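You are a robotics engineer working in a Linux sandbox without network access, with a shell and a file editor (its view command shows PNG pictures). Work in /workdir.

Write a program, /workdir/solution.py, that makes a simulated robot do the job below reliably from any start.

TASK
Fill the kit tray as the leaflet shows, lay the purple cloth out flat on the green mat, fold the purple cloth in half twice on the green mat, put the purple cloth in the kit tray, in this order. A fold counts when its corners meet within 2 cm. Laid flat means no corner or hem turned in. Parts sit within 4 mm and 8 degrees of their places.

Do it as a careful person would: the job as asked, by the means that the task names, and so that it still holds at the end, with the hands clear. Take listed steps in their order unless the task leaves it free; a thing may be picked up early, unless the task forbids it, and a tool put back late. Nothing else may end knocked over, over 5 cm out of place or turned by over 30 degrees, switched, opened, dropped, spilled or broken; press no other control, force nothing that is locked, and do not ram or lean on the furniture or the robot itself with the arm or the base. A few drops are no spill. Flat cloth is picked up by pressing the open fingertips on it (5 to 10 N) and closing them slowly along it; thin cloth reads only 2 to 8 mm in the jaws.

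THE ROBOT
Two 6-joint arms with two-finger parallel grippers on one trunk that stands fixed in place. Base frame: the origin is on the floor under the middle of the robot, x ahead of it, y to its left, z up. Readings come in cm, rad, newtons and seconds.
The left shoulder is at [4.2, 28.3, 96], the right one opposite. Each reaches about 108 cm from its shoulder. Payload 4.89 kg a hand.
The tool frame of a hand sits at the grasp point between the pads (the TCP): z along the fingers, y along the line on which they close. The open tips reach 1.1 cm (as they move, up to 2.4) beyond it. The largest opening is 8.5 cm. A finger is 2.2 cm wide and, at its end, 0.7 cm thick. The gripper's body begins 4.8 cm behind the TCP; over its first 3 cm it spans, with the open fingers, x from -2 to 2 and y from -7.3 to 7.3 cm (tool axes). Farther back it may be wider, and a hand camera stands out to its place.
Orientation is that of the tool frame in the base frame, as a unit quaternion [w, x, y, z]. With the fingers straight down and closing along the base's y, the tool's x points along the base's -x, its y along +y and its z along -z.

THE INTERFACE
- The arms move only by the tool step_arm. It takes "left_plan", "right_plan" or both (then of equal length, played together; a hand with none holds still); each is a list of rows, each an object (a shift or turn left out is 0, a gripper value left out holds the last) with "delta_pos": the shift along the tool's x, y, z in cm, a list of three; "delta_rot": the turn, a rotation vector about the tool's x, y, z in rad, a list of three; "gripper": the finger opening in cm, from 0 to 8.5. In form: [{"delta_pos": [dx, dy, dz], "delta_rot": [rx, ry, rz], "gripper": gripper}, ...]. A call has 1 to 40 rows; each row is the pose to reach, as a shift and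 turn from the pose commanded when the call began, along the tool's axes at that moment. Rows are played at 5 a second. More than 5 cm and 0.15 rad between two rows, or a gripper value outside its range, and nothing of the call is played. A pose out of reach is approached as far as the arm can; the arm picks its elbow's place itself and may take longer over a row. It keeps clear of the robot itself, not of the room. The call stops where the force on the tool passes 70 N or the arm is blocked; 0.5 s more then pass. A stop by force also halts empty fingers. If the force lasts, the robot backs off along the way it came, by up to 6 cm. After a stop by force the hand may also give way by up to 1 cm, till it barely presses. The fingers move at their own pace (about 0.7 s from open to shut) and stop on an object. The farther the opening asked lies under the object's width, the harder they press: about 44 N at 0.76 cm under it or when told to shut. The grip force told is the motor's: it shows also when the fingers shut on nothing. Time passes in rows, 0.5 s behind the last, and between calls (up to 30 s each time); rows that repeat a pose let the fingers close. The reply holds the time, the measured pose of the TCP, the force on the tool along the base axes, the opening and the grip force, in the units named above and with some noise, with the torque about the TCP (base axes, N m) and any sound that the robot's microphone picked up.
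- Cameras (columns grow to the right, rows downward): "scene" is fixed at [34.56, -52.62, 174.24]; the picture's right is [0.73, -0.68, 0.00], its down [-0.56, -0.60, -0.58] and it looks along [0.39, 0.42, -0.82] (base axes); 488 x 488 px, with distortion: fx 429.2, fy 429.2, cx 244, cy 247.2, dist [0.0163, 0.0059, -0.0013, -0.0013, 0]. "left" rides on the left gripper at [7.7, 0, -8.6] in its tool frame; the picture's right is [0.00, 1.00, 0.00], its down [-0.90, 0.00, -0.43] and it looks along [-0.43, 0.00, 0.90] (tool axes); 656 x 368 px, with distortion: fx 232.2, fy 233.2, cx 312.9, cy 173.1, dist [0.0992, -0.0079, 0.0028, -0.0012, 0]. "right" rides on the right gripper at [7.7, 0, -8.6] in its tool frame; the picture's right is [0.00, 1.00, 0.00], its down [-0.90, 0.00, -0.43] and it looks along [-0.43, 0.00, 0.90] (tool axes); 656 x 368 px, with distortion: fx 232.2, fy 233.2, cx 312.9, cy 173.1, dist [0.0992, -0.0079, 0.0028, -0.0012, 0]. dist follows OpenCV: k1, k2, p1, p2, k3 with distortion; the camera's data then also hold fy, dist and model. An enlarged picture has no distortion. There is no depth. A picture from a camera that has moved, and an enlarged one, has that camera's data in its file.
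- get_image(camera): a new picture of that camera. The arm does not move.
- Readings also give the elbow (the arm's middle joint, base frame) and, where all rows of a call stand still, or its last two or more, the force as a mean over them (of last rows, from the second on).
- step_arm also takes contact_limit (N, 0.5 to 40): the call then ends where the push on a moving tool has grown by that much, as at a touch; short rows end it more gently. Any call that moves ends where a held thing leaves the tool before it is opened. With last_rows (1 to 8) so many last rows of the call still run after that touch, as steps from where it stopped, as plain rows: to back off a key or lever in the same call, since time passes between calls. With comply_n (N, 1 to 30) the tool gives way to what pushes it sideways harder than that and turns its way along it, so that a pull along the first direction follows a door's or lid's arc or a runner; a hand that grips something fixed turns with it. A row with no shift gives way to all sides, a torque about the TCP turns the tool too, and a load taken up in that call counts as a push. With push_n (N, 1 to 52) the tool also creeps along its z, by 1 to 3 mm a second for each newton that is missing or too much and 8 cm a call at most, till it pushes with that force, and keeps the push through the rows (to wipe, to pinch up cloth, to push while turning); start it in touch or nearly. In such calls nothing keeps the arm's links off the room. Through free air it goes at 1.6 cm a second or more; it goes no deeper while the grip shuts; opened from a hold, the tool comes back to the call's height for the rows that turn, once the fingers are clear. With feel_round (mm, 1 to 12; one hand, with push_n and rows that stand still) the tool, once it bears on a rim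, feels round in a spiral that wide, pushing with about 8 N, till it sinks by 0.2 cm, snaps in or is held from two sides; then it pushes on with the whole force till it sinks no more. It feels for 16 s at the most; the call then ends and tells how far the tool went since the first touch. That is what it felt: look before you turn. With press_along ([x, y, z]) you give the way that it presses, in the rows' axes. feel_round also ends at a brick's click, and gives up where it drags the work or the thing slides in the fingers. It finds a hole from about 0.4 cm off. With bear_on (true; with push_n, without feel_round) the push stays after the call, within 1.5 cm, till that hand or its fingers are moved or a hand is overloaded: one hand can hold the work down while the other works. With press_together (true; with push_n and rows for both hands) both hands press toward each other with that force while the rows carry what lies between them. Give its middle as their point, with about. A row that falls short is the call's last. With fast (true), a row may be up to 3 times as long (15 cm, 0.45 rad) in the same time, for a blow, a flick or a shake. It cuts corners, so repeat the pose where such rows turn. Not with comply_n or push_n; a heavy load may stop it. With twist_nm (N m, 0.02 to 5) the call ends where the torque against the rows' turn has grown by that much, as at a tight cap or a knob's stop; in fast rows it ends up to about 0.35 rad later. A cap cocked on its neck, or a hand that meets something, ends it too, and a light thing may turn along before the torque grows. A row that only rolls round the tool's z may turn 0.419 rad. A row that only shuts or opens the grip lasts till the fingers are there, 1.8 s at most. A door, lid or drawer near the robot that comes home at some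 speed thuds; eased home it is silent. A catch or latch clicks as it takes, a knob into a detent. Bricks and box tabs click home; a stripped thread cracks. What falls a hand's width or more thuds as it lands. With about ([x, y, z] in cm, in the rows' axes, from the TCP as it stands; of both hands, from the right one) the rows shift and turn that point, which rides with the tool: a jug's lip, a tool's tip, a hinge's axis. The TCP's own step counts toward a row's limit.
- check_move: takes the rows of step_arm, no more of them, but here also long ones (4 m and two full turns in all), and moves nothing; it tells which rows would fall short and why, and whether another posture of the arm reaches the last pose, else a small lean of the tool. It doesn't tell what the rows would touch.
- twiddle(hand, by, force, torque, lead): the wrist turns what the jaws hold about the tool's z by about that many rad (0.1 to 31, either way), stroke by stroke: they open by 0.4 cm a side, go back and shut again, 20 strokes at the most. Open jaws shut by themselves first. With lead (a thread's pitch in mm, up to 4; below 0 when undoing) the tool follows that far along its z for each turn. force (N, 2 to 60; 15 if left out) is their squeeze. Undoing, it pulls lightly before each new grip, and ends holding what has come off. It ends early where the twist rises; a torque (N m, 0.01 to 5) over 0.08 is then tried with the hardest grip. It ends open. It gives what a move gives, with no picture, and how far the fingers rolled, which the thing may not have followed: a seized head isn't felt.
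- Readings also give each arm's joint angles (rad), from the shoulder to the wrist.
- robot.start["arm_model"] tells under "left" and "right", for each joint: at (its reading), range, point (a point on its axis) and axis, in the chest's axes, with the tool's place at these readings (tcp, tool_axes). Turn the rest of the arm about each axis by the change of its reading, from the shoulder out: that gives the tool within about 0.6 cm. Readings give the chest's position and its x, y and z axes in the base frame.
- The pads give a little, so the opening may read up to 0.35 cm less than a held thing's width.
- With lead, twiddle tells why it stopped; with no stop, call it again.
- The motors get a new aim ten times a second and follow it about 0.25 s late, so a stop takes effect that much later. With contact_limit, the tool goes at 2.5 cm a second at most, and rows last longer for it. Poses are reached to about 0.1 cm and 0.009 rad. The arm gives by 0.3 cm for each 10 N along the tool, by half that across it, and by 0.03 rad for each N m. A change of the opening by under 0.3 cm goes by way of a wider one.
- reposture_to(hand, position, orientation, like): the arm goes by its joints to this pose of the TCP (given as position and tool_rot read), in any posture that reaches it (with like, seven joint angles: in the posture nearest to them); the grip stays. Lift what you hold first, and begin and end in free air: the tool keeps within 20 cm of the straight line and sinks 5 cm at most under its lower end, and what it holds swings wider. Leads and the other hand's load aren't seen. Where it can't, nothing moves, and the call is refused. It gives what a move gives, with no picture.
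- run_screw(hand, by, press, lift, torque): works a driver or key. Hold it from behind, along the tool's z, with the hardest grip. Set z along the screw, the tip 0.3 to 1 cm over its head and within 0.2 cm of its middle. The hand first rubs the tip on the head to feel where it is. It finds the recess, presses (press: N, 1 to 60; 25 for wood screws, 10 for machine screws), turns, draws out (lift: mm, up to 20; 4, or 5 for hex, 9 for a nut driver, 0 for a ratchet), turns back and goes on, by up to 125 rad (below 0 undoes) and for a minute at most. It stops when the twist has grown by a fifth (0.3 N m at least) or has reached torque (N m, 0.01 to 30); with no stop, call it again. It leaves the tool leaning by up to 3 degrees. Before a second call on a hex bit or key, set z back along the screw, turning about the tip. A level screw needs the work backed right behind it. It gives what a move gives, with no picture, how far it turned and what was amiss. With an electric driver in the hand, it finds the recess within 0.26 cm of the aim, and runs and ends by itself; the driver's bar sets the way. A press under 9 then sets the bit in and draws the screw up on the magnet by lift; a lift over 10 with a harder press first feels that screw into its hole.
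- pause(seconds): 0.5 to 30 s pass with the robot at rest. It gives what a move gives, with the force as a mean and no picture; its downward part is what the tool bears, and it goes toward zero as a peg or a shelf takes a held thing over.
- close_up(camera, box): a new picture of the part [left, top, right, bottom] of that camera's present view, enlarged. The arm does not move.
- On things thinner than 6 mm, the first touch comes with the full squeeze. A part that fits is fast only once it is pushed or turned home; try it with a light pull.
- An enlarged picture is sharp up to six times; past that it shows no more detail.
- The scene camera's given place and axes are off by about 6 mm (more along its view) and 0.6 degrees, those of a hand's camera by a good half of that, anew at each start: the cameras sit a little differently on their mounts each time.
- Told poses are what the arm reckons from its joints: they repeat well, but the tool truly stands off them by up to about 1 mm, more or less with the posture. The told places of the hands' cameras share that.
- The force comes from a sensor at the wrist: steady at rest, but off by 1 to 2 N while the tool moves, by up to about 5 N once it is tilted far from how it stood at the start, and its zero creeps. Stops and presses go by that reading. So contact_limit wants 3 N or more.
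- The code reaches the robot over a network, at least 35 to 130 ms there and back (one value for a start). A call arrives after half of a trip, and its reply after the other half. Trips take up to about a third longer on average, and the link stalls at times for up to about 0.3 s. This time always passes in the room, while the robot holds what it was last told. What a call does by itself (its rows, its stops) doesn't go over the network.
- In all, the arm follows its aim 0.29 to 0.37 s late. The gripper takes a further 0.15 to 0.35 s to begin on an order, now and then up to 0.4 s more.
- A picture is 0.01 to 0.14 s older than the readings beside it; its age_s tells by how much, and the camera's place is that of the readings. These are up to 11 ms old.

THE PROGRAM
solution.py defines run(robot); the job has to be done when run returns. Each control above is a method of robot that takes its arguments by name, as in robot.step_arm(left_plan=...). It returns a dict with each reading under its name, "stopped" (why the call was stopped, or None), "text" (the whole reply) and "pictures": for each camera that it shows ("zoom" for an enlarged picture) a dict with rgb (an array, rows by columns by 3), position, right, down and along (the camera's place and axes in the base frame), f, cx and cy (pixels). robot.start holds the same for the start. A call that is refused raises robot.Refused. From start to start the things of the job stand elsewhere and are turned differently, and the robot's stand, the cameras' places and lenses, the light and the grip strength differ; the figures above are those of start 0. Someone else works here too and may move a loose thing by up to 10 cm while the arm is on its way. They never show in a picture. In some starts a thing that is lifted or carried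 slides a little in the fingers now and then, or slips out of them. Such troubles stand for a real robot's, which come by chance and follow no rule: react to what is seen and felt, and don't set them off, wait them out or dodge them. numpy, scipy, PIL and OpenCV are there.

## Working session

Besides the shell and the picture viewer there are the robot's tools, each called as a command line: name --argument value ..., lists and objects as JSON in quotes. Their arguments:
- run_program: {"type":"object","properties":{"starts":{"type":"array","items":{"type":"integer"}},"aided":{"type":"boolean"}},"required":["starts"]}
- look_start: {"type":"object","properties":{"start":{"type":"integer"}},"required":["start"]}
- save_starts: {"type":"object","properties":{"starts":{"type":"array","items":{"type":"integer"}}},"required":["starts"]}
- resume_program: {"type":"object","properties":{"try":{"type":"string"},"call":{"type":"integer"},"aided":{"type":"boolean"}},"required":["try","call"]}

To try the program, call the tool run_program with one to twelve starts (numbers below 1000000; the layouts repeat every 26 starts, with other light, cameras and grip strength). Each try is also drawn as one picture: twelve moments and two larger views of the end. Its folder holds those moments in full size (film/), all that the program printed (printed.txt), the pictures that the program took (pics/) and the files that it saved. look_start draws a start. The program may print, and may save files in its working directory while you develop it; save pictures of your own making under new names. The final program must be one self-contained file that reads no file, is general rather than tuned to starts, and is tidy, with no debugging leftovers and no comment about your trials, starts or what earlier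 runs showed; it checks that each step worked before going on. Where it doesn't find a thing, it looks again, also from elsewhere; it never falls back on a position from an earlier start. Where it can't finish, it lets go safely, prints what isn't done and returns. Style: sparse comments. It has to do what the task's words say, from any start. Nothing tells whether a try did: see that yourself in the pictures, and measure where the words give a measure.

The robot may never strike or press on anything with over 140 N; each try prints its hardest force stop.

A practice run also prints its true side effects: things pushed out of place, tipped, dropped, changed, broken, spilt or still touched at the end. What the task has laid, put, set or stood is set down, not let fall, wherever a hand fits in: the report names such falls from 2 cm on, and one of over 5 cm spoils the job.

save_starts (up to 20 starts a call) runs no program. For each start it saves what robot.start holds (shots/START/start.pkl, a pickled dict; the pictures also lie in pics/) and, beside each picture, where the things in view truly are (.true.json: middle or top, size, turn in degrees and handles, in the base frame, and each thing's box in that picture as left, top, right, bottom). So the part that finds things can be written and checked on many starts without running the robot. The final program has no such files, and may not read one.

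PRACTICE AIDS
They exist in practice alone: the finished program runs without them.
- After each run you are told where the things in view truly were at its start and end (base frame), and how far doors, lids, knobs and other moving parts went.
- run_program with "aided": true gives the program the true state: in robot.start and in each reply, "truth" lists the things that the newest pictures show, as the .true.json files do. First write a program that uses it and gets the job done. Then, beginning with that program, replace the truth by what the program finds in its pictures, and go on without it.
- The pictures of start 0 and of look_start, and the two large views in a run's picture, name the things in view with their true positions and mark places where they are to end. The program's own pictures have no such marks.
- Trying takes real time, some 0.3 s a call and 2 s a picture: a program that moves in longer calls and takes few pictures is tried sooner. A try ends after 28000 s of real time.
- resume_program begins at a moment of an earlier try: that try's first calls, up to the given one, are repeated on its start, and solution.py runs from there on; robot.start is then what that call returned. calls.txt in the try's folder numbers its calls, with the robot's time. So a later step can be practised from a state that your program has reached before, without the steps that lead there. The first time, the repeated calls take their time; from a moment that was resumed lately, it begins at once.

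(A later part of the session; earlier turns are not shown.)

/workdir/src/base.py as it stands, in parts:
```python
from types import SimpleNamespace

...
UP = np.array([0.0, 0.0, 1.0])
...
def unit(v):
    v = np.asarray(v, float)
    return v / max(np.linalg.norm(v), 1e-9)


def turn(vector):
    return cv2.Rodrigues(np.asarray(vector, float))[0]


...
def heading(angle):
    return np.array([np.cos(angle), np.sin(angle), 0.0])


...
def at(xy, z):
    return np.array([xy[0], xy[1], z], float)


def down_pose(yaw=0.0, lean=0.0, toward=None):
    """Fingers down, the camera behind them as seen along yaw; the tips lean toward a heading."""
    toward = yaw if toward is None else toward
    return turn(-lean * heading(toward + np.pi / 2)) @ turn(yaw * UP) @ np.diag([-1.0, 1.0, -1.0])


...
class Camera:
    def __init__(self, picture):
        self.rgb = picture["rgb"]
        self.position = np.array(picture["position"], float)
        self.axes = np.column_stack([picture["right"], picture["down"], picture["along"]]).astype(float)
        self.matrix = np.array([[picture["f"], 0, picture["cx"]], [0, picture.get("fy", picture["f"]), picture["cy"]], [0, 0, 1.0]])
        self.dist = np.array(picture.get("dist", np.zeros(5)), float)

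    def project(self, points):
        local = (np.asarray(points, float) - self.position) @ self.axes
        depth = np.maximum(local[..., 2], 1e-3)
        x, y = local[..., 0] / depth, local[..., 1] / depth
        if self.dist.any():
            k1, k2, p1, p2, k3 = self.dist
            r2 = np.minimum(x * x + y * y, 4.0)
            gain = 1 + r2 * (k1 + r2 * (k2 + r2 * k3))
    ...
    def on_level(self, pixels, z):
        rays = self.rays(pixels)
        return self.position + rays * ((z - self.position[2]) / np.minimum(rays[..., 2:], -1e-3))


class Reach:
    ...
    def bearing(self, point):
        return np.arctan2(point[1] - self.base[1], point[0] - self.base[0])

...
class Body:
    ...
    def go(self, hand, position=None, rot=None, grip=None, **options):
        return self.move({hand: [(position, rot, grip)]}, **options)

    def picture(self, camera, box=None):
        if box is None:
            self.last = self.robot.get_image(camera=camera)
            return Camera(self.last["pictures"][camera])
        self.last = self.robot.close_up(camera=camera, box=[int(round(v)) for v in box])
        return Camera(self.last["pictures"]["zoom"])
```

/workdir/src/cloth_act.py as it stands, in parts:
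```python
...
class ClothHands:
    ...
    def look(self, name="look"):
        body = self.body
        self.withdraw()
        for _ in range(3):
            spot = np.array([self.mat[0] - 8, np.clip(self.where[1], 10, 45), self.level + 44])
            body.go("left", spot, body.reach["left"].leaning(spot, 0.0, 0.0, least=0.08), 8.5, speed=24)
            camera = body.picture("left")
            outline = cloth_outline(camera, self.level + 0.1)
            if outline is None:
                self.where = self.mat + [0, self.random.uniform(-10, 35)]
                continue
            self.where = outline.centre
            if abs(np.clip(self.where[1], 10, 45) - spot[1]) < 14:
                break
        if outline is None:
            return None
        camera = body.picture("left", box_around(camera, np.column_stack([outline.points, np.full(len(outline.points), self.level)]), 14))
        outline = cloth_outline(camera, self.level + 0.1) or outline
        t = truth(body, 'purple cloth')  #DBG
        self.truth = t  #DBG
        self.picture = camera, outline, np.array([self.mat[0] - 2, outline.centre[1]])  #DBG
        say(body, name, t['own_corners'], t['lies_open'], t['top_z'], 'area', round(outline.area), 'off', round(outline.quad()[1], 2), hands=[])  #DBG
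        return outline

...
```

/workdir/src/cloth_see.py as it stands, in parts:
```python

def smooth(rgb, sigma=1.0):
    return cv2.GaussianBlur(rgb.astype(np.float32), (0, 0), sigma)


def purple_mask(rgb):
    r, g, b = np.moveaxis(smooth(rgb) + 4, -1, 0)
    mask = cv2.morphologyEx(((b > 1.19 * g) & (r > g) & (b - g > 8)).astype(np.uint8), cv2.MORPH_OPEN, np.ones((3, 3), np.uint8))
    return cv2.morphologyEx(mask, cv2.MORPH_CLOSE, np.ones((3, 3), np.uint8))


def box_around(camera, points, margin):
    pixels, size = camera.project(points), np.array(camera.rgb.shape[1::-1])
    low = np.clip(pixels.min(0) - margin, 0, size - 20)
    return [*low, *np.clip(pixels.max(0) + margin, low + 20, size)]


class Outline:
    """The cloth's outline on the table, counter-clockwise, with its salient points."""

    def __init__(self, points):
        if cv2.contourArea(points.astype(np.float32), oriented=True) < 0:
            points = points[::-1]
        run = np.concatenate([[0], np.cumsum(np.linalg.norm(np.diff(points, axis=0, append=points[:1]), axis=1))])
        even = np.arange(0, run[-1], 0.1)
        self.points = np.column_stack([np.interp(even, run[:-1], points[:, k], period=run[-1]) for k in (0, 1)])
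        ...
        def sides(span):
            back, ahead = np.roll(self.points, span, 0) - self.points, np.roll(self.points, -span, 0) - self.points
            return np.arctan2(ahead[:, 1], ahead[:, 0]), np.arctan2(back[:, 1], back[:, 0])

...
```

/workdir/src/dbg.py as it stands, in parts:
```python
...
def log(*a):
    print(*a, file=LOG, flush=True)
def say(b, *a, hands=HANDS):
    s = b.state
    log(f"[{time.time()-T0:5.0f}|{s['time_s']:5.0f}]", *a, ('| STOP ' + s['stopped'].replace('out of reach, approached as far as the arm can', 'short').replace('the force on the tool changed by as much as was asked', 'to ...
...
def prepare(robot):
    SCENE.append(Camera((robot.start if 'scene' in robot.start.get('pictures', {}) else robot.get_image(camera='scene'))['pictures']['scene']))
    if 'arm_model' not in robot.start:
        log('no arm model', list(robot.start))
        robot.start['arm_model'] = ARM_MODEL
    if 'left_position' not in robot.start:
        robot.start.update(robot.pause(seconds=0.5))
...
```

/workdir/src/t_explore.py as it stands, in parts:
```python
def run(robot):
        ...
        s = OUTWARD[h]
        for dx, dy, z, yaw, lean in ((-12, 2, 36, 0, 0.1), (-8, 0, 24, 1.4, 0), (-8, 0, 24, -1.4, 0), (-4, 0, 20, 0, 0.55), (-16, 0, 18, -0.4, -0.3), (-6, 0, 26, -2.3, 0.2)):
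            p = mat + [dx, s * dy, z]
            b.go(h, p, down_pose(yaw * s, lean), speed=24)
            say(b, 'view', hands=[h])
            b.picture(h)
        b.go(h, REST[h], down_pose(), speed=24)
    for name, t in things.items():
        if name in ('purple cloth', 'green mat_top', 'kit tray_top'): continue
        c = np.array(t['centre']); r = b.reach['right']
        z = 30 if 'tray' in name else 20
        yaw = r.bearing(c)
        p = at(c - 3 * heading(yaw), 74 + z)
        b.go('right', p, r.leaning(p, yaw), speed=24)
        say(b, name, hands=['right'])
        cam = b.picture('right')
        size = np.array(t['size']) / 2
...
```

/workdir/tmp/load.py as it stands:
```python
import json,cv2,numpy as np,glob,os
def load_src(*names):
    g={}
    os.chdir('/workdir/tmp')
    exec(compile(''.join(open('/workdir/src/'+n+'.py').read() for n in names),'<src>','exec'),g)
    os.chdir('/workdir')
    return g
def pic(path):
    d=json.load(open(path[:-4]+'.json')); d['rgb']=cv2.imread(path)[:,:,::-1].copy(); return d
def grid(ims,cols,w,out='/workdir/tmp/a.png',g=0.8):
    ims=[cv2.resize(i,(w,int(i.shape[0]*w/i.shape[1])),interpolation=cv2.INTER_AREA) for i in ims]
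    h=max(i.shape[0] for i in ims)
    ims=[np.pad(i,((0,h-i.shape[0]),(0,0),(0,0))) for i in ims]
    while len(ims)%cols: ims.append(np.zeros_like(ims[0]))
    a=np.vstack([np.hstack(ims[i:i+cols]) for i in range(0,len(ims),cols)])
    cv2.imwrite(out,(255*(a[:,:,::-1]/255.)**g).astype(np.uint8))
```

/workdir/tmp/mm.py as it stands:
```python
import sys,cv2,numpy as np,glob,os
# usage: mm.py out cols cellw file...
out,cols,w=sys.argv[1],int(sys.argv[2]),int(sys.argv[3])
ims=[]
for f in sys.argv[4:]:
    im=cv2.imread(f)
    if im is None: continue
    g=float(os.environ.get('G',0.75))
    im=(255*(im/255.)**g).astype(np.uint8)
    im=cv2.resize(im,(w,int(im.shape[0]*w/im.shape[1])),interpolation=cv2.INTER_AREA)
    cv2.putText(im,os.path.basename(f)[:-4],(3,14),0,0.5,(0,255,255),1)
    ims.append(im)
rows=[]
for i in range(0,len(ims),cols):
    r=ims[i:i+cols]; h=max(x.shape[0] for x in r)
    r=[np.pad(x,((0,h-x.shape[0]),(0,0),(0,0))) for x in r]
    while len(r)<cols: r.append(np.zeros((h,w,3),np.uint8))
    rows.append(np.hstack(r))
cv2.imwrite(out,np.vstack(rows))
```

```bash
cd /workdir; grep -h STOP runs/030*/log.txt | cut -c1-200; python3 tmp/mm.py tmp/a.png 4 480 $(ls runs/030_start3/pics/*.png | sed -n 4,17p)
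```

```text
(no output)
```

View /workdir/tmp/a.png

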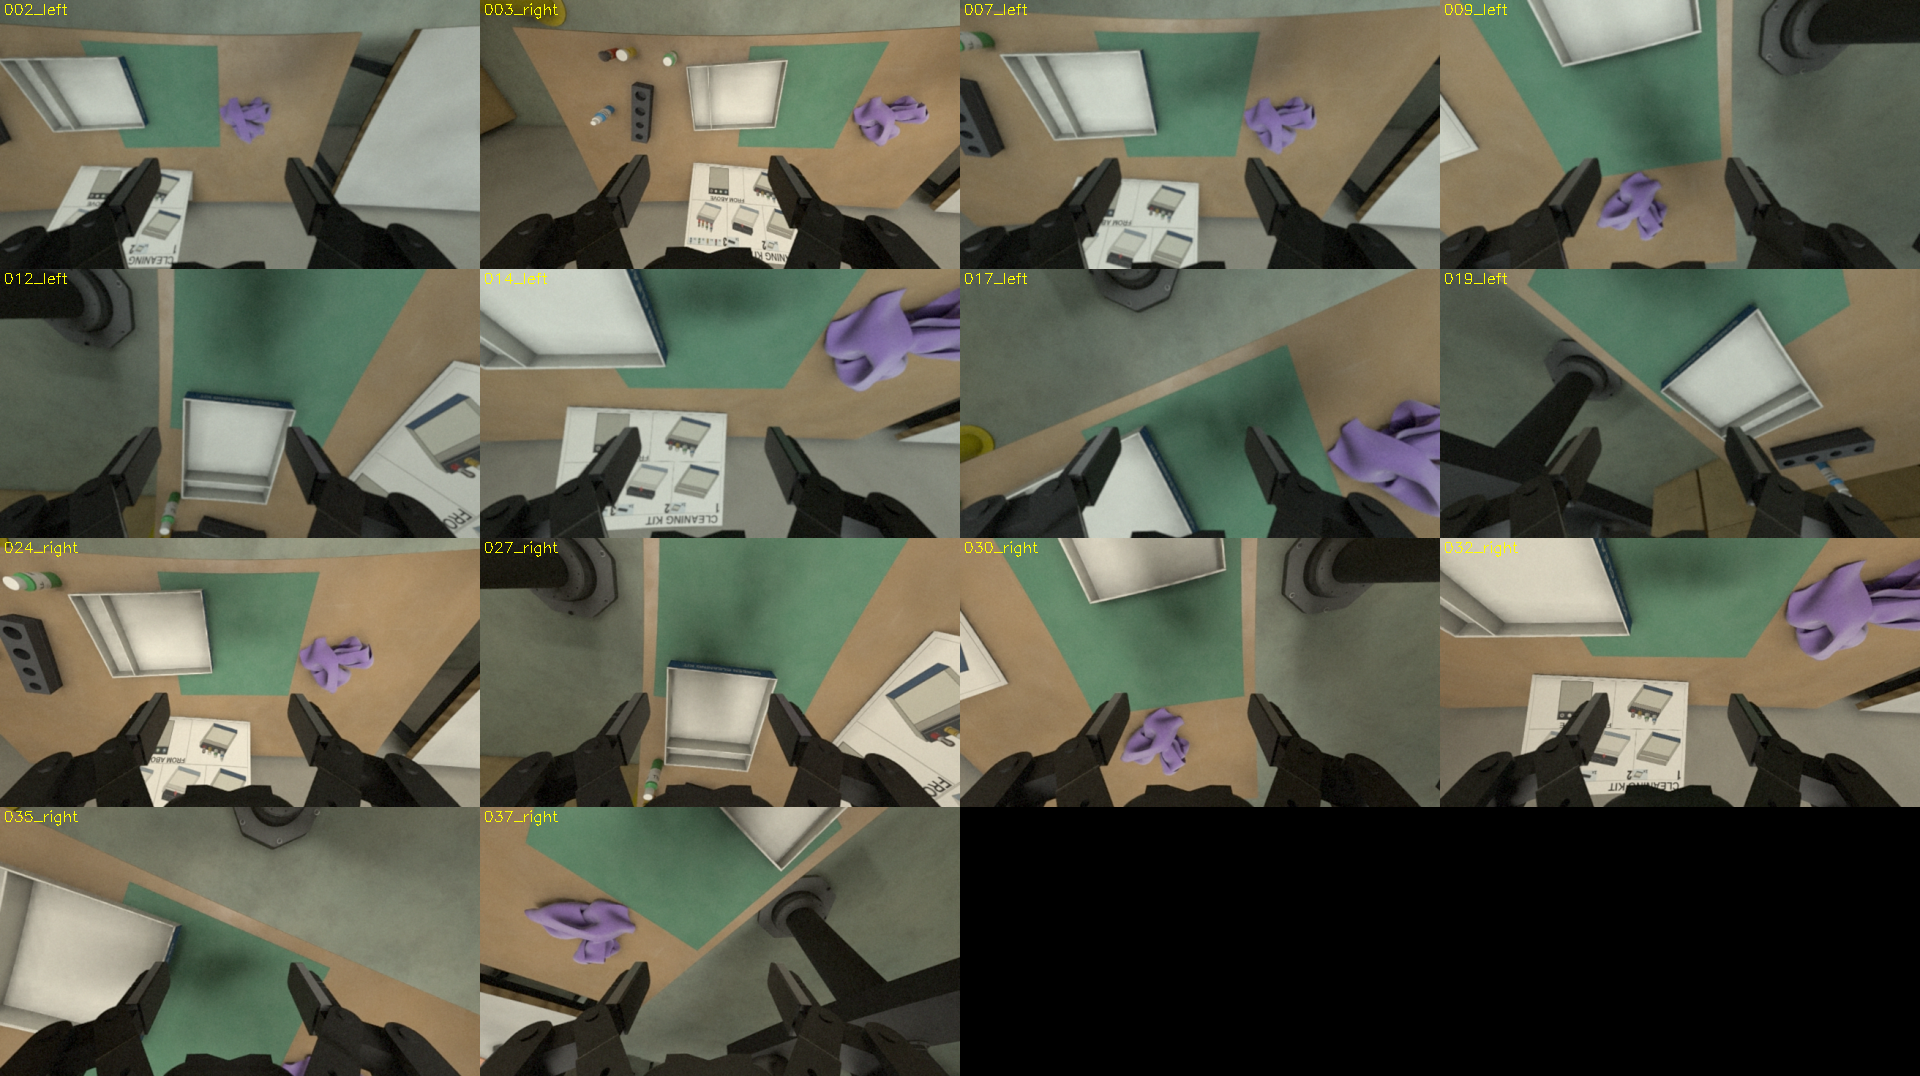

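```bash
cd /workdir; python3 tmp/mm.py tmp/a.png 3 620 $(ls runs/030_start3/pics/*zoom.png) $(ls runs/030_start22/pics/*zoom.png | head -3)
```

```text
(no output)
```

View /workdir/tmp/a.png

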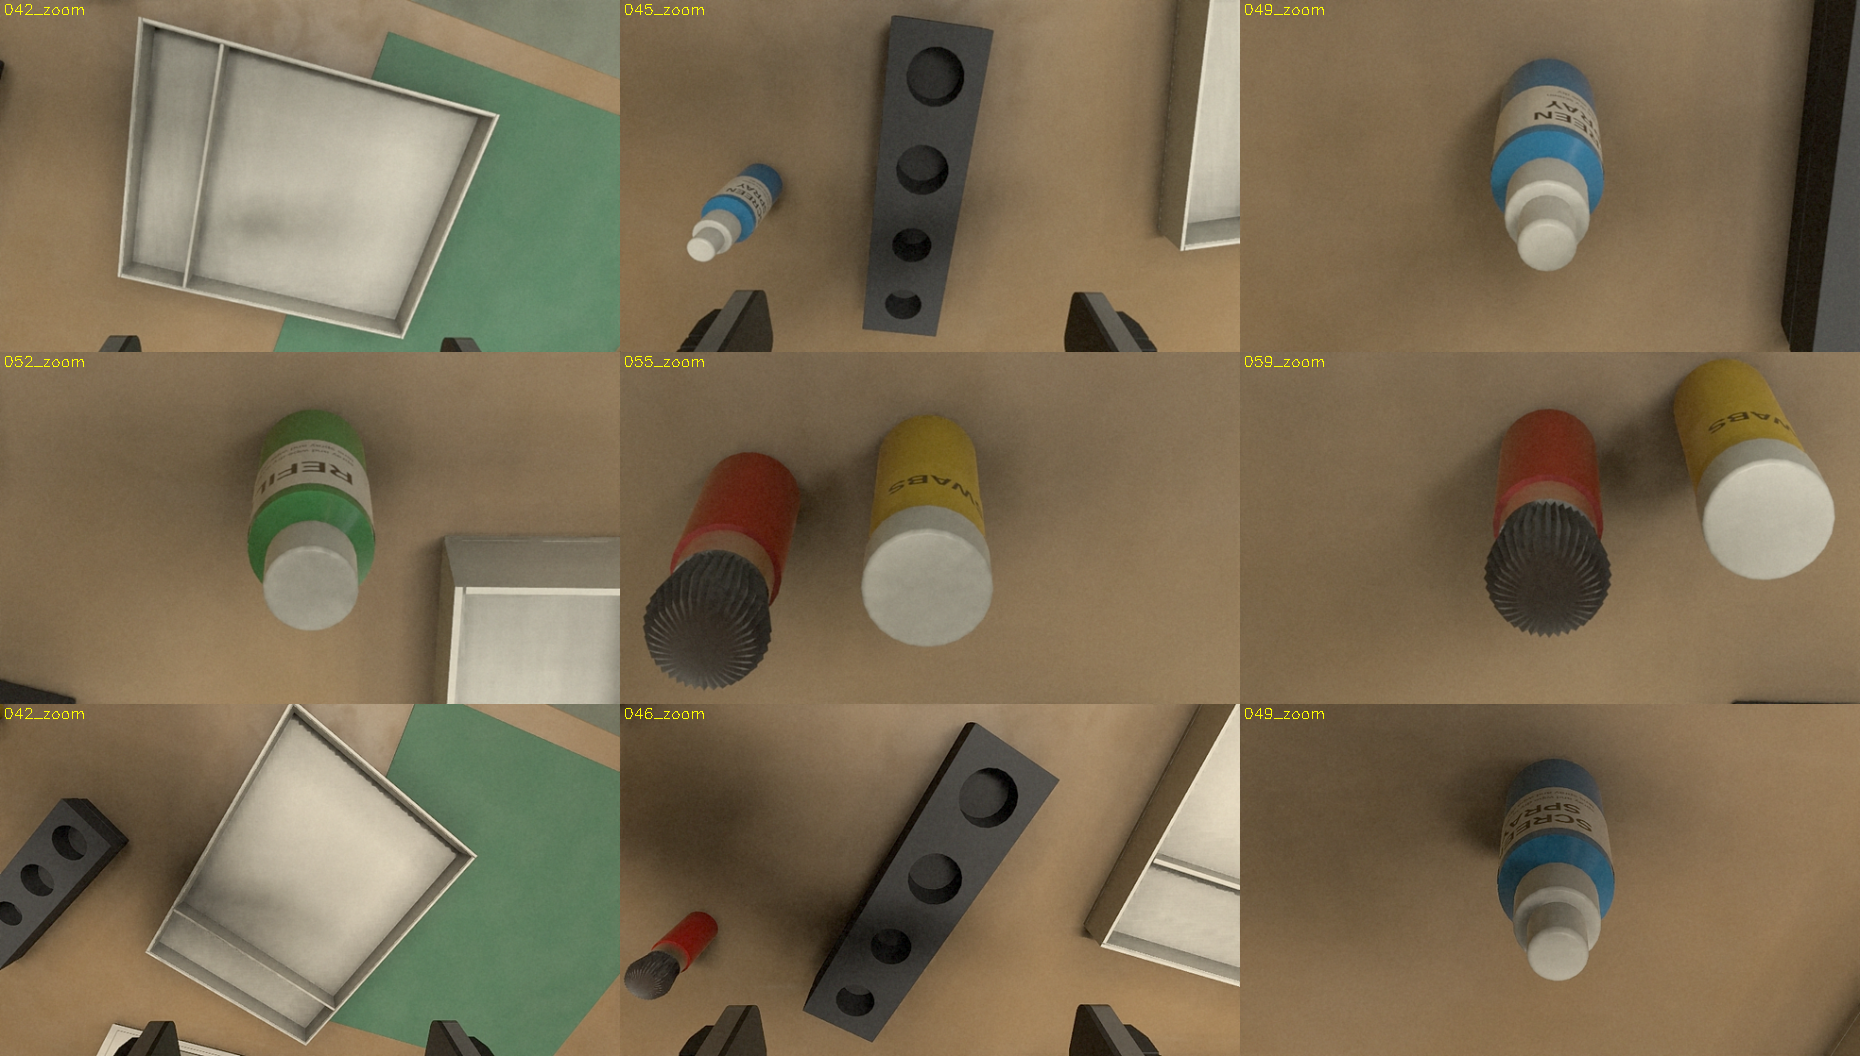

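```bash
cd /workdir; cat runs/030_start3/pics/041_right.json; echo; cat runs/030_start3/pics/042_zoom.json; echo
cat > src/see.py <<'EOF'


MAT_SIZE = np.array([36.0, 36.0, 0.2])
FINGER_ROW = 205


def smooth(rgb, sigma=1.0):
    return cv2.GaussianBlur(rgb.astype(np.float32), (0, 0), sigma)


def tints(rgb):
    """Red and blue against green, as logarithms, and green itself."""
    r, g, b = np.moveaxis(np.asarray(rgb, float) + 4, -1, 0)
    return np.log(r / g), np.log(b / g), g


def is_mat(rgb):
    red, blue, _ = tints(rgb)
    return (red < -0.22) & (blue < -0.08) & (blue > -0.55)


def is_table(rgb):
    red, blue, _ = tints(rgb)
    return (red > 0.04) & (red < 0.42) & (blue < -0.17) & (blue > -0.62)


def box_around(camera, points, margin):
    pixels, size = camera.project(points), np.array(camera.rgb.shape[1::-1])
    low = np.clip(pixels.min(0) - margin, 0, size - 20)
    return [*low, *np.clip(pixels.max(0) + margin, low + 20, size)]


def sample(image, pixels):
    pixels = np.clip(pixels, -9, 9999).astype(np.float32)
    return cv2.remap(image, pixels[..., 0], pixels[..., 1], cv2.INTER_LINEAR, borderValue=(np.nan,) * 3)


class Place:
    """Where a thing stands: the middle of its foot and its axes."""

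    def __init__(self, foot, yaw=0.0, tilt=(0.0, 0.0)):
        self.values = np.array([*foot, yaw, *tilt], float)
        self.foot, self.yaw = self.values[:3], yaw
        self.axes = turn(at(tilt, 0)) @ turn(yaw * UP)

    def __call__(self, points):
        return self.foot + np.asarray(points, float) @ self.axes.T

    def local(self, points):
        return (np.asarray(points, float) - self.foot) @ self.axes

    def changed(self, change):
        values = self.values + change
        return Place(values[:3], values[3], values[4:])


def box_corners(size):
    return np.array([[x, y, z] for z in (0, 1) for x, y in ((-0.5, -0.5), (0.5, -0.5), (0.5, 0.5), (-0.5, 0.5))]) * size


def box_edges(size, spacing=0.5):
    """For an eye in the box's frame: points of its silhouette, their tangents and ways out."""
    def edges(eye):
        corners, lines = box_corners(size), []
        facing = [np.cross(corners[k] - corners[k - 1 & 3], UP) @ (eye - corners[k]) > 0 for k in range(4)]
        for k in range(4):
            first, last = corners[[k - 1 & 3, k]] + size[2] * UP * (not facing[k])
            count = int(np.linalg.norm(last - first) / spacing)
            lines.append(np.column_stack([np.linspace(first, last, count + 2)[1:-1], np.tile(unit(last - first), (count, 1))]))
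        return np.vstack(lines)
    return edges


def find_edges(camera, place, edges, span, slope, sides=None):
    """Local points, picture normals and the pixels at which their edges are seen within span (cm)."""
    lines = edges(place.local(camera.position))
    points = place(lines[:, :3])
    pixels = camera.project(points)
    along = camera.project(place(lines[:, :3] + 0.05 * lines[:, 3:])) - pixels
    normals = along[:, ::-1] * [-1, 1] / np.maximum(np.linalg.norm(along, axis=1, keepdims=True), 1e-9)
    reach = max(2.0, span * camera.matrix[0, 0] / np.linalg.norm(place.foot - camera.position))
    steps = np.arange(-reach - 4, reach + 4.01, 0.5)
    profiles = sample(camera.image, pixels[:, None] + steps[:, None] * normals[:, None])
    seen = np.isfinite(profiles).all((1, 2)) & ((points - camera.position) @ camera.axes[:, 2] > 3)
    strength = slope(gaussian_filter1d(np.nan_to_num(profiles), 1.6, axis=1, order=1))
    rows, best = np.arange(len(pixels)), strength[:, 8:-8].argmax(1) + 8
    before, peak, after = (strength[rows, best + k] for k in (-1, 0, 1))
    offsets = steps[best] + 0.25 * (before - after) / np.minimum(before - 2 * peak + after, -1e-6)
    seen &= (peak > 1.0) & (peak >= before) & (peak >= after)
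    if sides is not None:
        seen &= sides(np.nan_to_num(profiles[rows, best - 7]), np.nan_to_num(profiles[rows, best + 7]))
    return SimpleNamespace(points=lines[seen, :3], normals=normals[seen], pixels=(pixels + offsets[:, None] * normals)[seen], tried=len(lines))


def misses(camera, place, found):
    return ((camera.project(place(found.points)) - found.pixels) * found.normals).sum(1)


def fit_place(cameras, place, edges, slope, loose=(2, 2, 0, 0.2, 0, 0), spans=(1.2, 0.5, 0.2), sides=None):
    """The place whose edges fit the pictures best; support tells the share of edges that were found there."""
    start, loose = place, np.array(loose, float)
    change = np.zeros(6)
    for span in spans:
        found = [find_edges(camera, place, edges, span, slope, sides) for camera in cameras]
        scales = [np.linalg.norm(place.foot - camera.position) / camera.matrix[0, 0] for camera in cameras]

        def errors(values):
            moved = start.changed(values * loose)
            return np.concatenate([scale * misses(camera, moved, seen) for camera, seen, scale in zip(cameras, found, scales)] + [0.02 * values])

        change = least_squares(errors, change, loss="cauchy", f_scale=0.15 * span).x
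        place = start.changed(change * loose)
    place.support = (np.abs(errors(change)[:-6]) < max(0.08, 0.7 * max(scales))).sum() / sum(seen.tried for seen in found)
    return place


def calibrate(views, mat):
    """The mat's place and each hand camera's error on its mount, from the mat's edges in views of (hand, camera)."""
    loose = np.array([5, 5, 5, 0.2] + ([0.35] * 3 + [0.007] * 3) * 2)
    edges, values = box_edges(MAT_SIZE, 0.7), np.zeros(16)

    def unpack(values):
        scaled = values * loose
        return mat.changed(np.append(scaled[:4], [0, 0])), {"left": scaled[4:10], "right": scaled[10:]}

    def errors(values):
        place, fixes = unpack(values)
        return np.concatenate([misses(camera.fixed(fixes[hand]), place, seen) for (hand, camera), seen in zip(views, found)] + [0.5 * values])

    for span, scale in ((2.2, 3.0), (1.0, 1.0), (0.4, 0.5)):
        place, fixes = unpack(values)
        found = [find_edges(camera.fixed(fixes[hand]), place, edges, span, lambda slope: slope @ [1, -0.8, 0], lambda inner, outer: is_mat(inner) & is_table(outer))
                 for hand, camera in views]
        values = least_squares(errors, values, loss="soft_l1", f_scale=scale).x
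    place, fixes = unpack(values)
    place.error, place.count = np.median(np.abs(errors(values))), sum(len(seen.points) for seen in found)
    return place, fixes
EOF
python3 - <<'EOF'
s=open('/workdir/src/cloth_see.py').read()
a=s.index('def smooth'); b=s.index('def purple_mask'); s=s[:a]+s[b:]
a=s.index('def box_around'); b=s.index('class Outline'); s=s[:a]+s[b:]
open('/workdir/src/cloth_see.py','w').write(s)
s=open('/workdir/src/base.py').read()
s=s.replace('''        self.dist = np.array(picture.get("dist", np.zeros(5)), float)
''','''        self.dist = np.array(picture.get("dist", np.zeros(5)), float)
        self.image = cv2.GaussianBlur(self.rgb.astype(np.float32), (0, 0), 0.8)

    def fixed(self, fix):
        """The same picture from a camera shifted and turned along its own axes."""
        camera = copy(self)
        camera.position, camera.axes = self.position + self.axes @ fix[:3], self.axes @ turn(fix[3:])
        return camera
''').replace('from types import','from copy import copy\nfrom types import')
open('/workdir/src/base.py','w').write(s)
EOF
cat > tmp/t7.py <<'EOF'
import sys,pickle,time; sys.path.insert(0,'/workdir/tmp')
from load import *
g=load_src('base','dbg','see','cloth_see','cloth_act'); globals().update(g)
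np.set_printoptions(precision=3,suppress=True,linewidth=170)
FIX={}
for d in sorted(glob.glob('runs/030*')):
    T=json.load(open(d+'/things.json')); m=np.array(T['green mat_top']['top'])
    fs=sorted(glob.glob(d+'/pics/*.png'))[3:17]
    views=[(f.split('_')[-1][:-4],Camera(pic(f))) for f in fs]
    t=time.time()
    place,fixes=calibrate(views,Place(m+[0.7,-0.6,0.5],0.02))
    print(d,place.foot-m+[0,0,.2],round(place.yaw,4),round(place.error,3),place.count,round(time.time()-t,1)); print('  ',fixes['left'],fixes['right'])
    for sub in ([0,1,3,4,5,6,9,10,11,12],[2,4,6,7,8,10,12,13]):
        p2,f2=calibrate([views[i] for i in sub],Place(m+[0.7,-0.6,0.5],0.02)); print('    sub',p2.foot-place.foot,f2['left']-fixes['left'],f2['right']-fixes['right'])
    FIX[d]=fixes
pickle.dump(FIX,open('tmp/fix.pkl','wb'))
EOF
python3 tmp/t7.py
```

```text
{"position": [68.23, -23.0, 112.56], "right": [-0.2907, 0.9568, -0.0033], "down": [0.8642, 0.2641, 0.4284], "along": [0.4107, 0.1217, -0.9036], "f": 232.2, "cx": 312.9, "cy": 173.1, "fy": 233.2, "dist": [0.0992, -0.0079, 0.0028, -0.0012, 0], "model": "radial", "age_s": 0.047}
{"position": [68.25, -23.0, 112.56], "right": [-0.2906, 0.9568, -0.0029], "down": [0.8643, 0.2639, 0.4283], "along": [0.4105, 0.122, -0.9037], "f": 450.8, "cx": 307.4, "cy": 282.8, "age_s": 0.044}
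runs/030_start1 [ 0.004  0.003 -0.069] 0.0002 0.124 1350 0.3
   [ 0.023  0.061 -0.073 -0.003  0.008  0.   ] [-0.195 -0.085  0.006 -0.004  0.    -0.007]
    sub [ 0.006  0.006 -0.023] [-0.016  0.039  0.037  0.001  0.    -0.   ] [-0.006  0.009  0.034  0.     0.     0.   ]
    sub [ 0.01  -0.046  0.078] [ 0.01   0.034 -0.059 -0.    -0.001  0.003] [ 0.058 -0.023 -0.06  -0.001 -0.002  0.002]
runs/030_start14 [ 0.071 -0.076  0.077] -0.0014 0.146 1586 0.3
   [ 0.068  0.159 -0.113 -0.004  0.002  0.   ] [-0.371  0.171 -0.318 -0.004  0.001  0.003]
    sub [-0.004  0.003 -0.003] [ 0.027 -0.011  0.01   0.    -0.    -0.   ] [ 0.003  0.008  0.003  0.    -0.    -0.   ]
    sub [-0.013 -0.02  -0.085] [ 0.018  0.009  0.056  0.001 -0.001  0.   ] [ 0.011 -0.036  0.079  0.    -0.001  0.001]
runs/030_start22 [-0.069 -0.053  0.006] -0.001 0.218 1583 0.3
   [ 0.146  0.131  0.412 -0.002  0.002 -0.002] [-0.141 -0.077 -0.146  0.001  0.003  0.001]
    sub [ 0.001 -0.007 -0.016] [ 0.077 -0.045  0.028 -0.001 -0.002  0.001] [ 0.006  0.043  0.034  0.001  0.    -0.   ]
    sub [0.006 0.033 0.088] [-0.135  0.014 -0.053 -0.     0.003 -0.003] [-0.118 -0.062 -0.085 -0.002  0.002 -0.002]
runs/030_start3 [0.139 0.023 0.064] -0.0007 0.136 1613 0.3
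   [ 0.302 -0.103  0.291 -0.004  0.007 -0.   ] [ 0.011  0.087 -0.413 -0.003  0.002 -0.007]
    sub [0.001 0.017 0.009] [ 0.018 -0.008  0.003 -0.    -0.    -0.   ] [ 0.003 -0.009 -0.001 -0.    -0.     0.   ]
    sub [-0.01  -0.087 -0.114] [ 0.087  0.037  0.102  0.002 -0.004  0.004] [ 0.032 -0.051  0.1    0.001 -0.002  0.004]
runs/030_start9 [ 0.035 -0.049 -0.059] -0.0009 0.197 1617 0.3
   [ 0.027 -0.153  0.29  -0.006  0.007  0.   ] [ 0.185 -0.122 -0.299 -0.004 -0.006 -0.   ]
    sub [ 0.002  0.021 -0.023] [-0.01   0.057  0.037  0.001  0.    -0.001] [-0.01  -0.018  0.016  0.     0.     0.   ]
    sub [ 0.015 -0.135  0.028] [ 0.222  0.027 -0.026 -0.    -0.006  0.007] [ 0.201 -0.012 -0.     0.    -0.007  0.006]
```

```bash
cd /workdir; cat > tmp/t8.py <<'EOF'
import sys,pickle,time; sys.path.insert(0,'/workdir/tmp')
from load import *
g=load_src('base','dbg','see','cloth_see','cloth_act'); globals().update(g)
np.set_printoptions(precision=3,suppress=True,linewidth=170)
FIX=pickle.load(open('tmp/fix.pkl','rb'))
def face(c,place,z,hx,hy,step):
    xs=np.arange(-hx,hx,step)+step/2; ys=np.arange(-hy,hy,step)+step/2
    P=np.stack([*np.meshgrid(xs,ys),np.full((len(ys),len(xs)),z)],-1)
    return np.nan_to_num(sample(c.rgb.astype(np.float32),c.project(place(P))))
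trs=[];bls=[]
for d in sorted(glob.glob('runs/030*')):
    T=json.load(open(d+'/things.json'))
    zs=sorted(glob.glob(d+'/pics/*zoom.png')); names=[n for n in T if n not in ('purple cloth','green mat_top','kit tray_top')]
    for n,f in zip(names,zs):
        c=Camera(pic(f)).fixed(FIX[d]['right']); t=T[n]
        size=np.array(t['size']); P=Place(np.array(t['centre'])-[0,0,size[2]/2],np.radians(t['yaw']))
        if 'tray' in n:
            p=fit_place([c],P.changed([.4,-.3,0,.02,0,0]),box_edges(size),lambda s:-s[...,2],loose=(2,2,0.3,.2,0,0))
            print(d,n,p.foot-P.foot,np.degrees(p.yaw-P.yaw).round(2),round(p.support,2),t['foot_top_z'],t['tilt']); trs.append(face(c,p,3.4,11.5,14.7,0.02))
        if 'block' in n:
            p=fit_place([c],P.changed([.4,-.3,0,.02,0,0]),box_edges(size),lambda s:s[...,0],loose=(2,2,0.3,.2,0,0))
            print(d,n,p.foot-P.foot,np.degrees(p.yaw-P.yaw).round(2),round(p.support,2)); bls.append(face(c,p,4.2,11,3.2,0.02))
tr=np.mean(trs,0); bl=np.mean(bls,0)
import matplotlib; matplotlib.use('Agg')
EOF
sed -i '$d' tmp/t8.py; cat >> tmp/t8.py <<'EOF'
def edges1(v,lo,step=0.02,thr=0.25):
    d=gaussian_filter1d(v,2,order=1); k=[i for i in range(1,len(d)-1) if abs(d[i])>thr and abs(d[i])>=abs(d[i-1]) and abs(d[i])>abs(d[i+1])]
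    return [(round(lo+step*(i+.5),2),round(float(d[i]),1)) for i in k]
print('tray y',edges1(tr[:,400:750,2].mean(1),-14.7,thr=0.6))
print('tray x',edges1(tr[600:1000,:,2].mean(0),-11.5,thr=0.6))
print('block x',edges1(bl[150:170,:,1].mean(0),-11,thr=0.6))
for x in (-7.5,-2.5,2.5,7.5):
    i=int((x+11)/0.02); print('block y',x,edges1(bl[:,i-10:i+10,1].mean(1),-3.2,thr=0.6))
out=np.zeros((1470,2300,3)); out[:,:1150]=tr
for k,b in enumerate(bls[:3]+[bl]): out[k*330:k*330+320,1180:2280]=b*2
cv2.imwrite('tmp/a.png',cv2.resize(np.clip(out,0,255).astype(np.uint8)[:,:,::-1],None,fx=.55,fy=.55,interpolation=cv2.INTER_AREA))
EOF
python3 tmp/t8.py
```

```text
runs/030_start1 kit tray [0.033 0.018 0.153] 0.06 0.99 [74.0, 77.8] 1
runs/030_start1 foam block [-0.031 -0.173  1.357] 0.29 0.6
runs/030_start14 kit tray [ 0.033 -0.02   0.305] 0.24 0.99 [74.0, 77.7] 1
runs/030_start14 foam block [ 0.03  -0.094  0.185] 0.35 0.85
runs/030_start22 kit tray [-0.1    0.051  0.196] 0.21 0.91 [74.0, 77.7] 1
runs/030_start22 foam block [-0.078  0.053  0.091] 0.19 0.94
runs/030_start3 kit tray [0.106 0.037 0.242] -0.48 0.97 [74.0, 77.7] 1
runs/030_start3 foam block [ 0.081 -0.039  0.151] -0.13 0.82
runs/030_start9 kit tray [0.051 0.033 0.19 ] 0.28 0.99 [74.0, 77.7] 0
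runs/030_start9 foam block [ 0.095  0.077 -0.096] -0.16 0.8
tray y [(-13.99, 12.4), (-13.77, -5.2), (-13.65, -4.4), (-13.29, -1.5), (-12.89, 1.4), (-12.45, 2.0), (-12.01, 1.0), (-11.75, 0.7), (6.39, -1.1), (6.65, -0.6), (7.73, 5.7), (7.99, -4.5), (8.23, 0.7), (11.85, -1.5), (12.21, -0.7), (12.39, -0.7), (12.77, -1.1), (13.73, 4.2), (13.99, -10.4)]
tray x [(-10.79, 10.7), (-10.55, -2.4), (-10.39, -4.1), (-9.17, 1.4), (-8.83, 2.2), (9.67, -0.7), (10.07, -1.7), (10.49, 8.1), (10.79, -11.2)]
block x [(-10.37, -4.1), (-9.19, -4.3), (-8.45, 1.0), (-6.29, 0.7), (-6.03, 2.4), (-4.13, -1.0), (-3.77, -2.9), (-1.57, -0.7), (-1.19, 0.6), (-0.63, 2.0), (1.73, -1.7), (3.45, 0.6), (4.27, 2.1), (6.53, -1.7), (7.25, -0.9), (9.09, 3.3), (10.39, 4.2), (10.63, -2.8)]
block y -7.5 [(-3.11, -2.5), (-2.83, -0.7), (-2.69, 1.5), (-2.39, 0.7), (-1.57, -2.7), (-1.33, -0.7), (0.85, -1.3), (1.57, 5.5), (2.69, 4.8)]
block y -2.5 [(-3.11, -1.0), (-2.69, 1.1), (-1.55, -2.4), (-1.31, -0.7), (0.87, -1.0), (1.55, 4.2), (2.69, 3.9)]
block y 2.5 [(-2.83, -0.7), (-1.17, -1.4), (1.21, 2.0), (2.69, 4.2)]
block y 7.5 [(-3.11, -1.5), (-2.79, -0.9), (-1.25, -3.1), (1.23, 3.8), (2.71, 4.3)]
```

View /workdir/tmp/a.png

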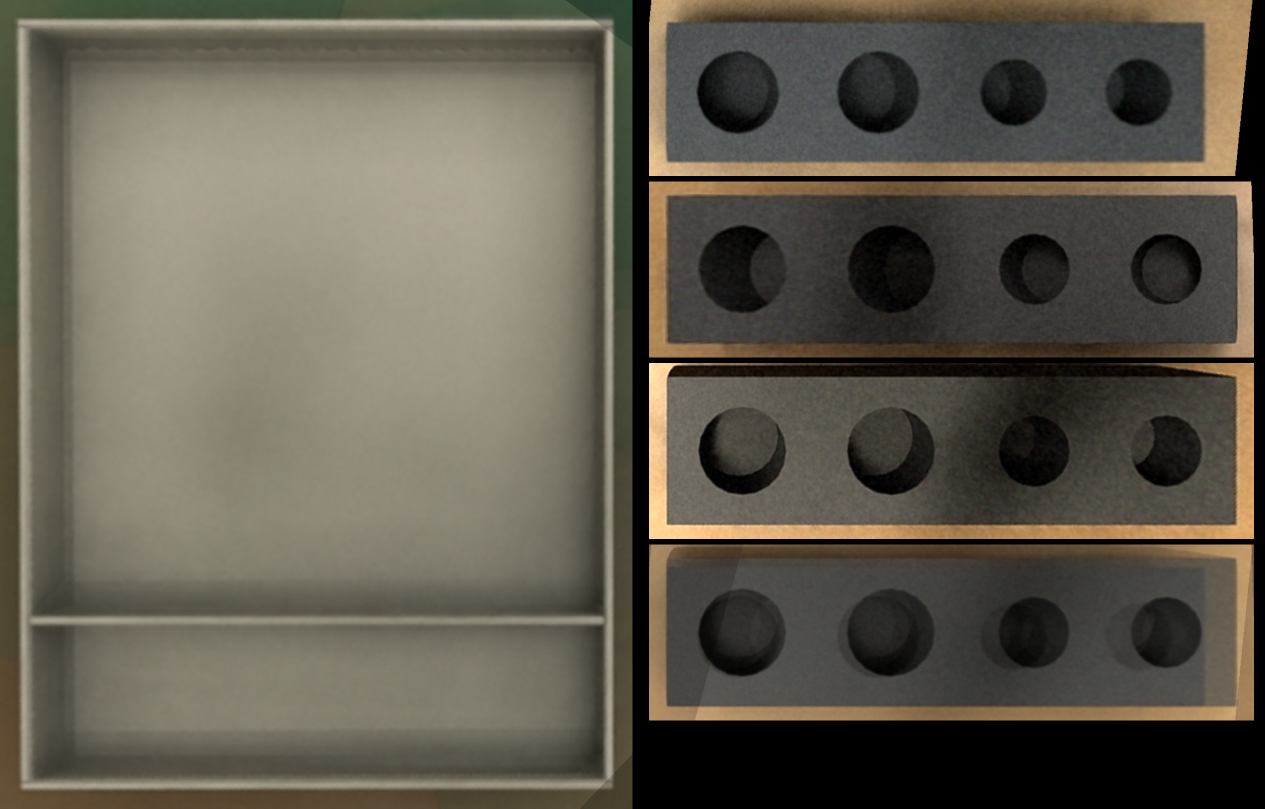

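```bash
cd /workdir; cat > tmp/t9.py <<'EOF'
exec(open('/workdir/tmp/t8.py').read().split('trs=[]')[0])
def ring(r,z=0,n=60):
    a=np.linspace(0,2*np.pi,n,endpoint=False)
    return lambda eye: np.column_stack([r*np.cos(a),r*np.sin(a),np.full(n,z),-np.sin(a),np.cos(a),0*a])
sides=[]
for d in sorted(glob.glob('runs/030*')):
    T=json.load(open(d+'/things.json'))
    zs=sorted(glob.glob(d+'/pics/*zoom.png')); names=[n for n in T if n not in ('purple cloth','green mat_top','kit tray_top')]
    for n,f in zip(names,zs):
        c=Camera(pic(f)).fixed(FIX[d]['right']); t=T[n]
        size=np.array(t['size']); P=Place(np.array(t['centre'])-[0,0,size[2]/2],np.radians(t['yaw']))
        if 'block' in n:
            p=fit_place([c],P.changed([.3,-.2,0,.01,0,0]),box_edges(size),lambda s:s[...,0],loose=(2,2,0.0,.2,0,0))
            print(d,p.foot-P.foot,round(p.support,2),end=' ')
            for x,r in ((-7.6,1.57),(-2.2,1.57),(3.0,1.25),(7.8,1.25)):
                h=Place(p([x,0,4.2]),p.yaw); fe=find_edges(c,h,ring(r),0.2,lambda s:s.mean(-1)*2)
                q=p.local(c.on_level(fe.pixels,h.foot[2]))
                s=least_squares(lambda v:np.hypot(q[:,0]-v[0],q[:,1]-v[1])-v[2],[x,0,r],loss='cauchy',f_scale=0.03).x
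                print(s.round(2),end='')
            print()
        elif 'tray' not in n and d[-2:] in ('t3','22'):
            # side projection on the upright plane through the axis that faces the camera
            way=unit(at(P.foot-c.position,0)); across=np.cross(UP,way)
            u,z=np.meshgrid(np.arange(-2.2,2.2,0.02),np.arange(12.5,-2.5,-0.02))
            for cam,tag in ((c,'a'),):
                pass
for d in ('runs/030_start3','runs/030_start22','runs/030_start9'):
    T=json.load(open(d+'/things.json'))
    print(d,[os.path.basename(f) for f in sorted(glob.glob(d+'/pics/*.png'))[17:]][:3])
EOF
python3 tmp/t9.py
cat > src/t_side.py <<'EOF'

def run(robot):
    import json
    prepare(robot)
    b = Body(robot)
    things = {t['name'] + ('_top' if 'top' in t else ''): t for t in robot.start['truth']}
    json.dump(things, open('things.json', 'w'))
    for name, t in things.items():
        if not any(k in name for k in ('blue', 'refill', 'yellow', 'red')): continue
        c = np.array(t['centre']); r = b.reach['right']
        yaw = r.bearing(c)
        rot = down_pose(yaw, 1.12)
        p = at(c - 14 * heading(yaw), 74 + 12)
        b.go('right', p + 6 * UP, rot, speed=24)
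        b.go('right', p, rot, speed=24)
        robot.pause(seconds=0.5)
        say(b, name, hands=['right'])
        cam = b.picture('right')
        b.picture('right', box_around(cam, Place(c - [0, 0, t['size'][2] / 2])(box_corners(np.array(t['size']))), 8))
        b.go('right', p + 6 * UP, rot, speed=24)
EOF
cd src; cat base.py dbg.py see.py cloth_see.py cloth_act.py t_side.py > ../solution.py
```

```text
runs/030_start1 [0.034 0.026 0.   ] 0.8 [-7.61  0.01  1.57][-2.2   0.01  1.57][3.01 0.01 1.27][7.82 0.01 1.27]
runs/030_start14 [ 0.038 -0.082  0.   ] 0.74 [-7.73 -0.    1.59][-2.27  0.    1.59][2.97 0.01 1.29][7.8  0.01 1.29]
runs/030_start22 [-0.071  0.075  0.   ] 0.94 [-7.59 -0.01  1.59][-2.17 -0.01  1.59][3.06 0.01 1.28][7.88 0.   1.29]
runs/030_start3 [ 0.093 -0.023  0.   ] 0.7 [-7.59 -0.01  1.58][-2.16 -0.01  1.58][3.07 0.01 1.28][7.91 0.   1.28]
runs/030_start9 [-0.015  0.103  0.   ] 0.8 [-7.61  0.02  1.57][-2.21  0.01  1.57][3.   0.01 1.27][7.82 0.01 1.26]
runs/030_start3 ['041_right.png', '042_zoom.png', '044_right.png']
runs/030_start22 ['041_right.png', '042_zoom.png', '045_right.png']
runs/030_start9 ['041_right.png', '042_zoom.png', '044_right.png']
```

run_program --starts '[9]' --aided true

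```text
start 9: the program ran to its end; ended at 23 s after 24 calls; force stops 0; side effects: none; picture: runs/031_start9/film.png
truly, at the start (base frame, cm): kit tray middle [86.0, -27.0, 75.9], turned 146.0 degrees; foam block middle [108.1, -55.8, 76.1], turned -23.0 degrees; blue spray bottle middle [86.4, -73.0, 78.8], turned -39.0 degrees; green refill bottle middle [88.2, -66.2, 78.1], turned -16.0 degrees; yellow swab tube middle [88.2, -49.9, 77.6], turned 122.0 degrees; red lens brush middle [79.5, -66.4, 77.9], turned 105.0 degrees; purple cloth middle [83.0, 25.0, 76.0], its own corners [[74.5, 29.1, 74.8], [81.5, 23.7, 74.1], [80.1, 18.2, 74.1], [87.7, 35.8, 74.1]], 25% lying open; green mat top [86.5, -3.5, 74.2], turned -90.0 degrees; kit tray top [87.7, -24.5, 74.5], turned 146.0 degrees
truly, at the end (base frame, cm): kit tray middle [86.0, -27.0, 75.9], turned 146.0 degrees; foam block middle [108.1, -55.8, 76.1], turned -23.0 degrees; blue spray bottle middle [86.4, -73.0, 78.8], turned -39.0 degrees; green refill bottle middle [88.2, -66.2, 78.1], turned -16.0 degrees; yellow swab tube middle [88.2, -49.9, 77.6], turned 122.0 degrees; red lens brush middle [79.5, -66.4, 77.9], turned 105.0 degrees; purple cloth middle [83.0, 25.0, 76.0], its own corners [[74.5, 29.1, 74.8], [81.5, 23.7, 74.1], [80.1, 18.2, 74.1], [87.7, 35.8, 74.1]], 25% lying open; green mat top [86.5, -3.5, 74.2], turned -90.0 degrees; kit tray top [87.7, -24.5, 74.5], turned 146.0 degrees
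```

```bash
cd /workdir; cat > tmp/t10.py <<'EOF'
exec(open('/workdir/tmp/t8.py').read().split('trs=[]')[0])
d=glob.glob('runs/031*')[0]; T=json.load(open(d+'/things.json')); ims=[]
names=[n for n in T if any(k in n for k in ('blue','refill','yellow','red'))]
for n,f in zip(names,sorted(glob.glob(d+'/pics/*zoom.png'))):
    c=Camera(pic(f)).fixed(FIX['runs/030_start9']['right']); t=T[n]; foot=at(t['centre'],74)
    way=unit(at(foot-c.position,0)); across=np.cross(UP,way); print(n,c.position-foot)
    u,z=np.meshgrid(np.arange(-2.2,2.2,0.0125),np.arange(10.5,-1,-0.0125))
    im=np.nan_to_num(sample(c.rgb.astype(np.float32),c.project(foot+u[...,None]*across+z[...,None]*UP))).astype(np.uint8).copy()
    for zz in range(0,11): cv2.line(im,(0,int((10.5-zz)*80)),(30,int((10.5-zz)*80)),(255,255,255),1); cv2.putText(im,str(zz),(32,int((10.5-zz)*80)+4),0,0.45,(255,255,255),1)
    for uu in (-1.5,-1,-.5,0,.5,1,1.5): cv2.line(im,(int((uu+2.2)*80),900),(int((uu+2.2)*80),920),(255,255,255),1)
    ims.append(im)
grid(ims,4,352)
EOF
python3 tmp/t10.py
```

```text
blue spray bottle [-23.673   9.431   8.569]
green refill bottle [-24.224   7.463   8.709]
yellow swab tube [-25.221   2.653   8.679]
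red lens brush [-23.997   8.23    8.76 ]
```

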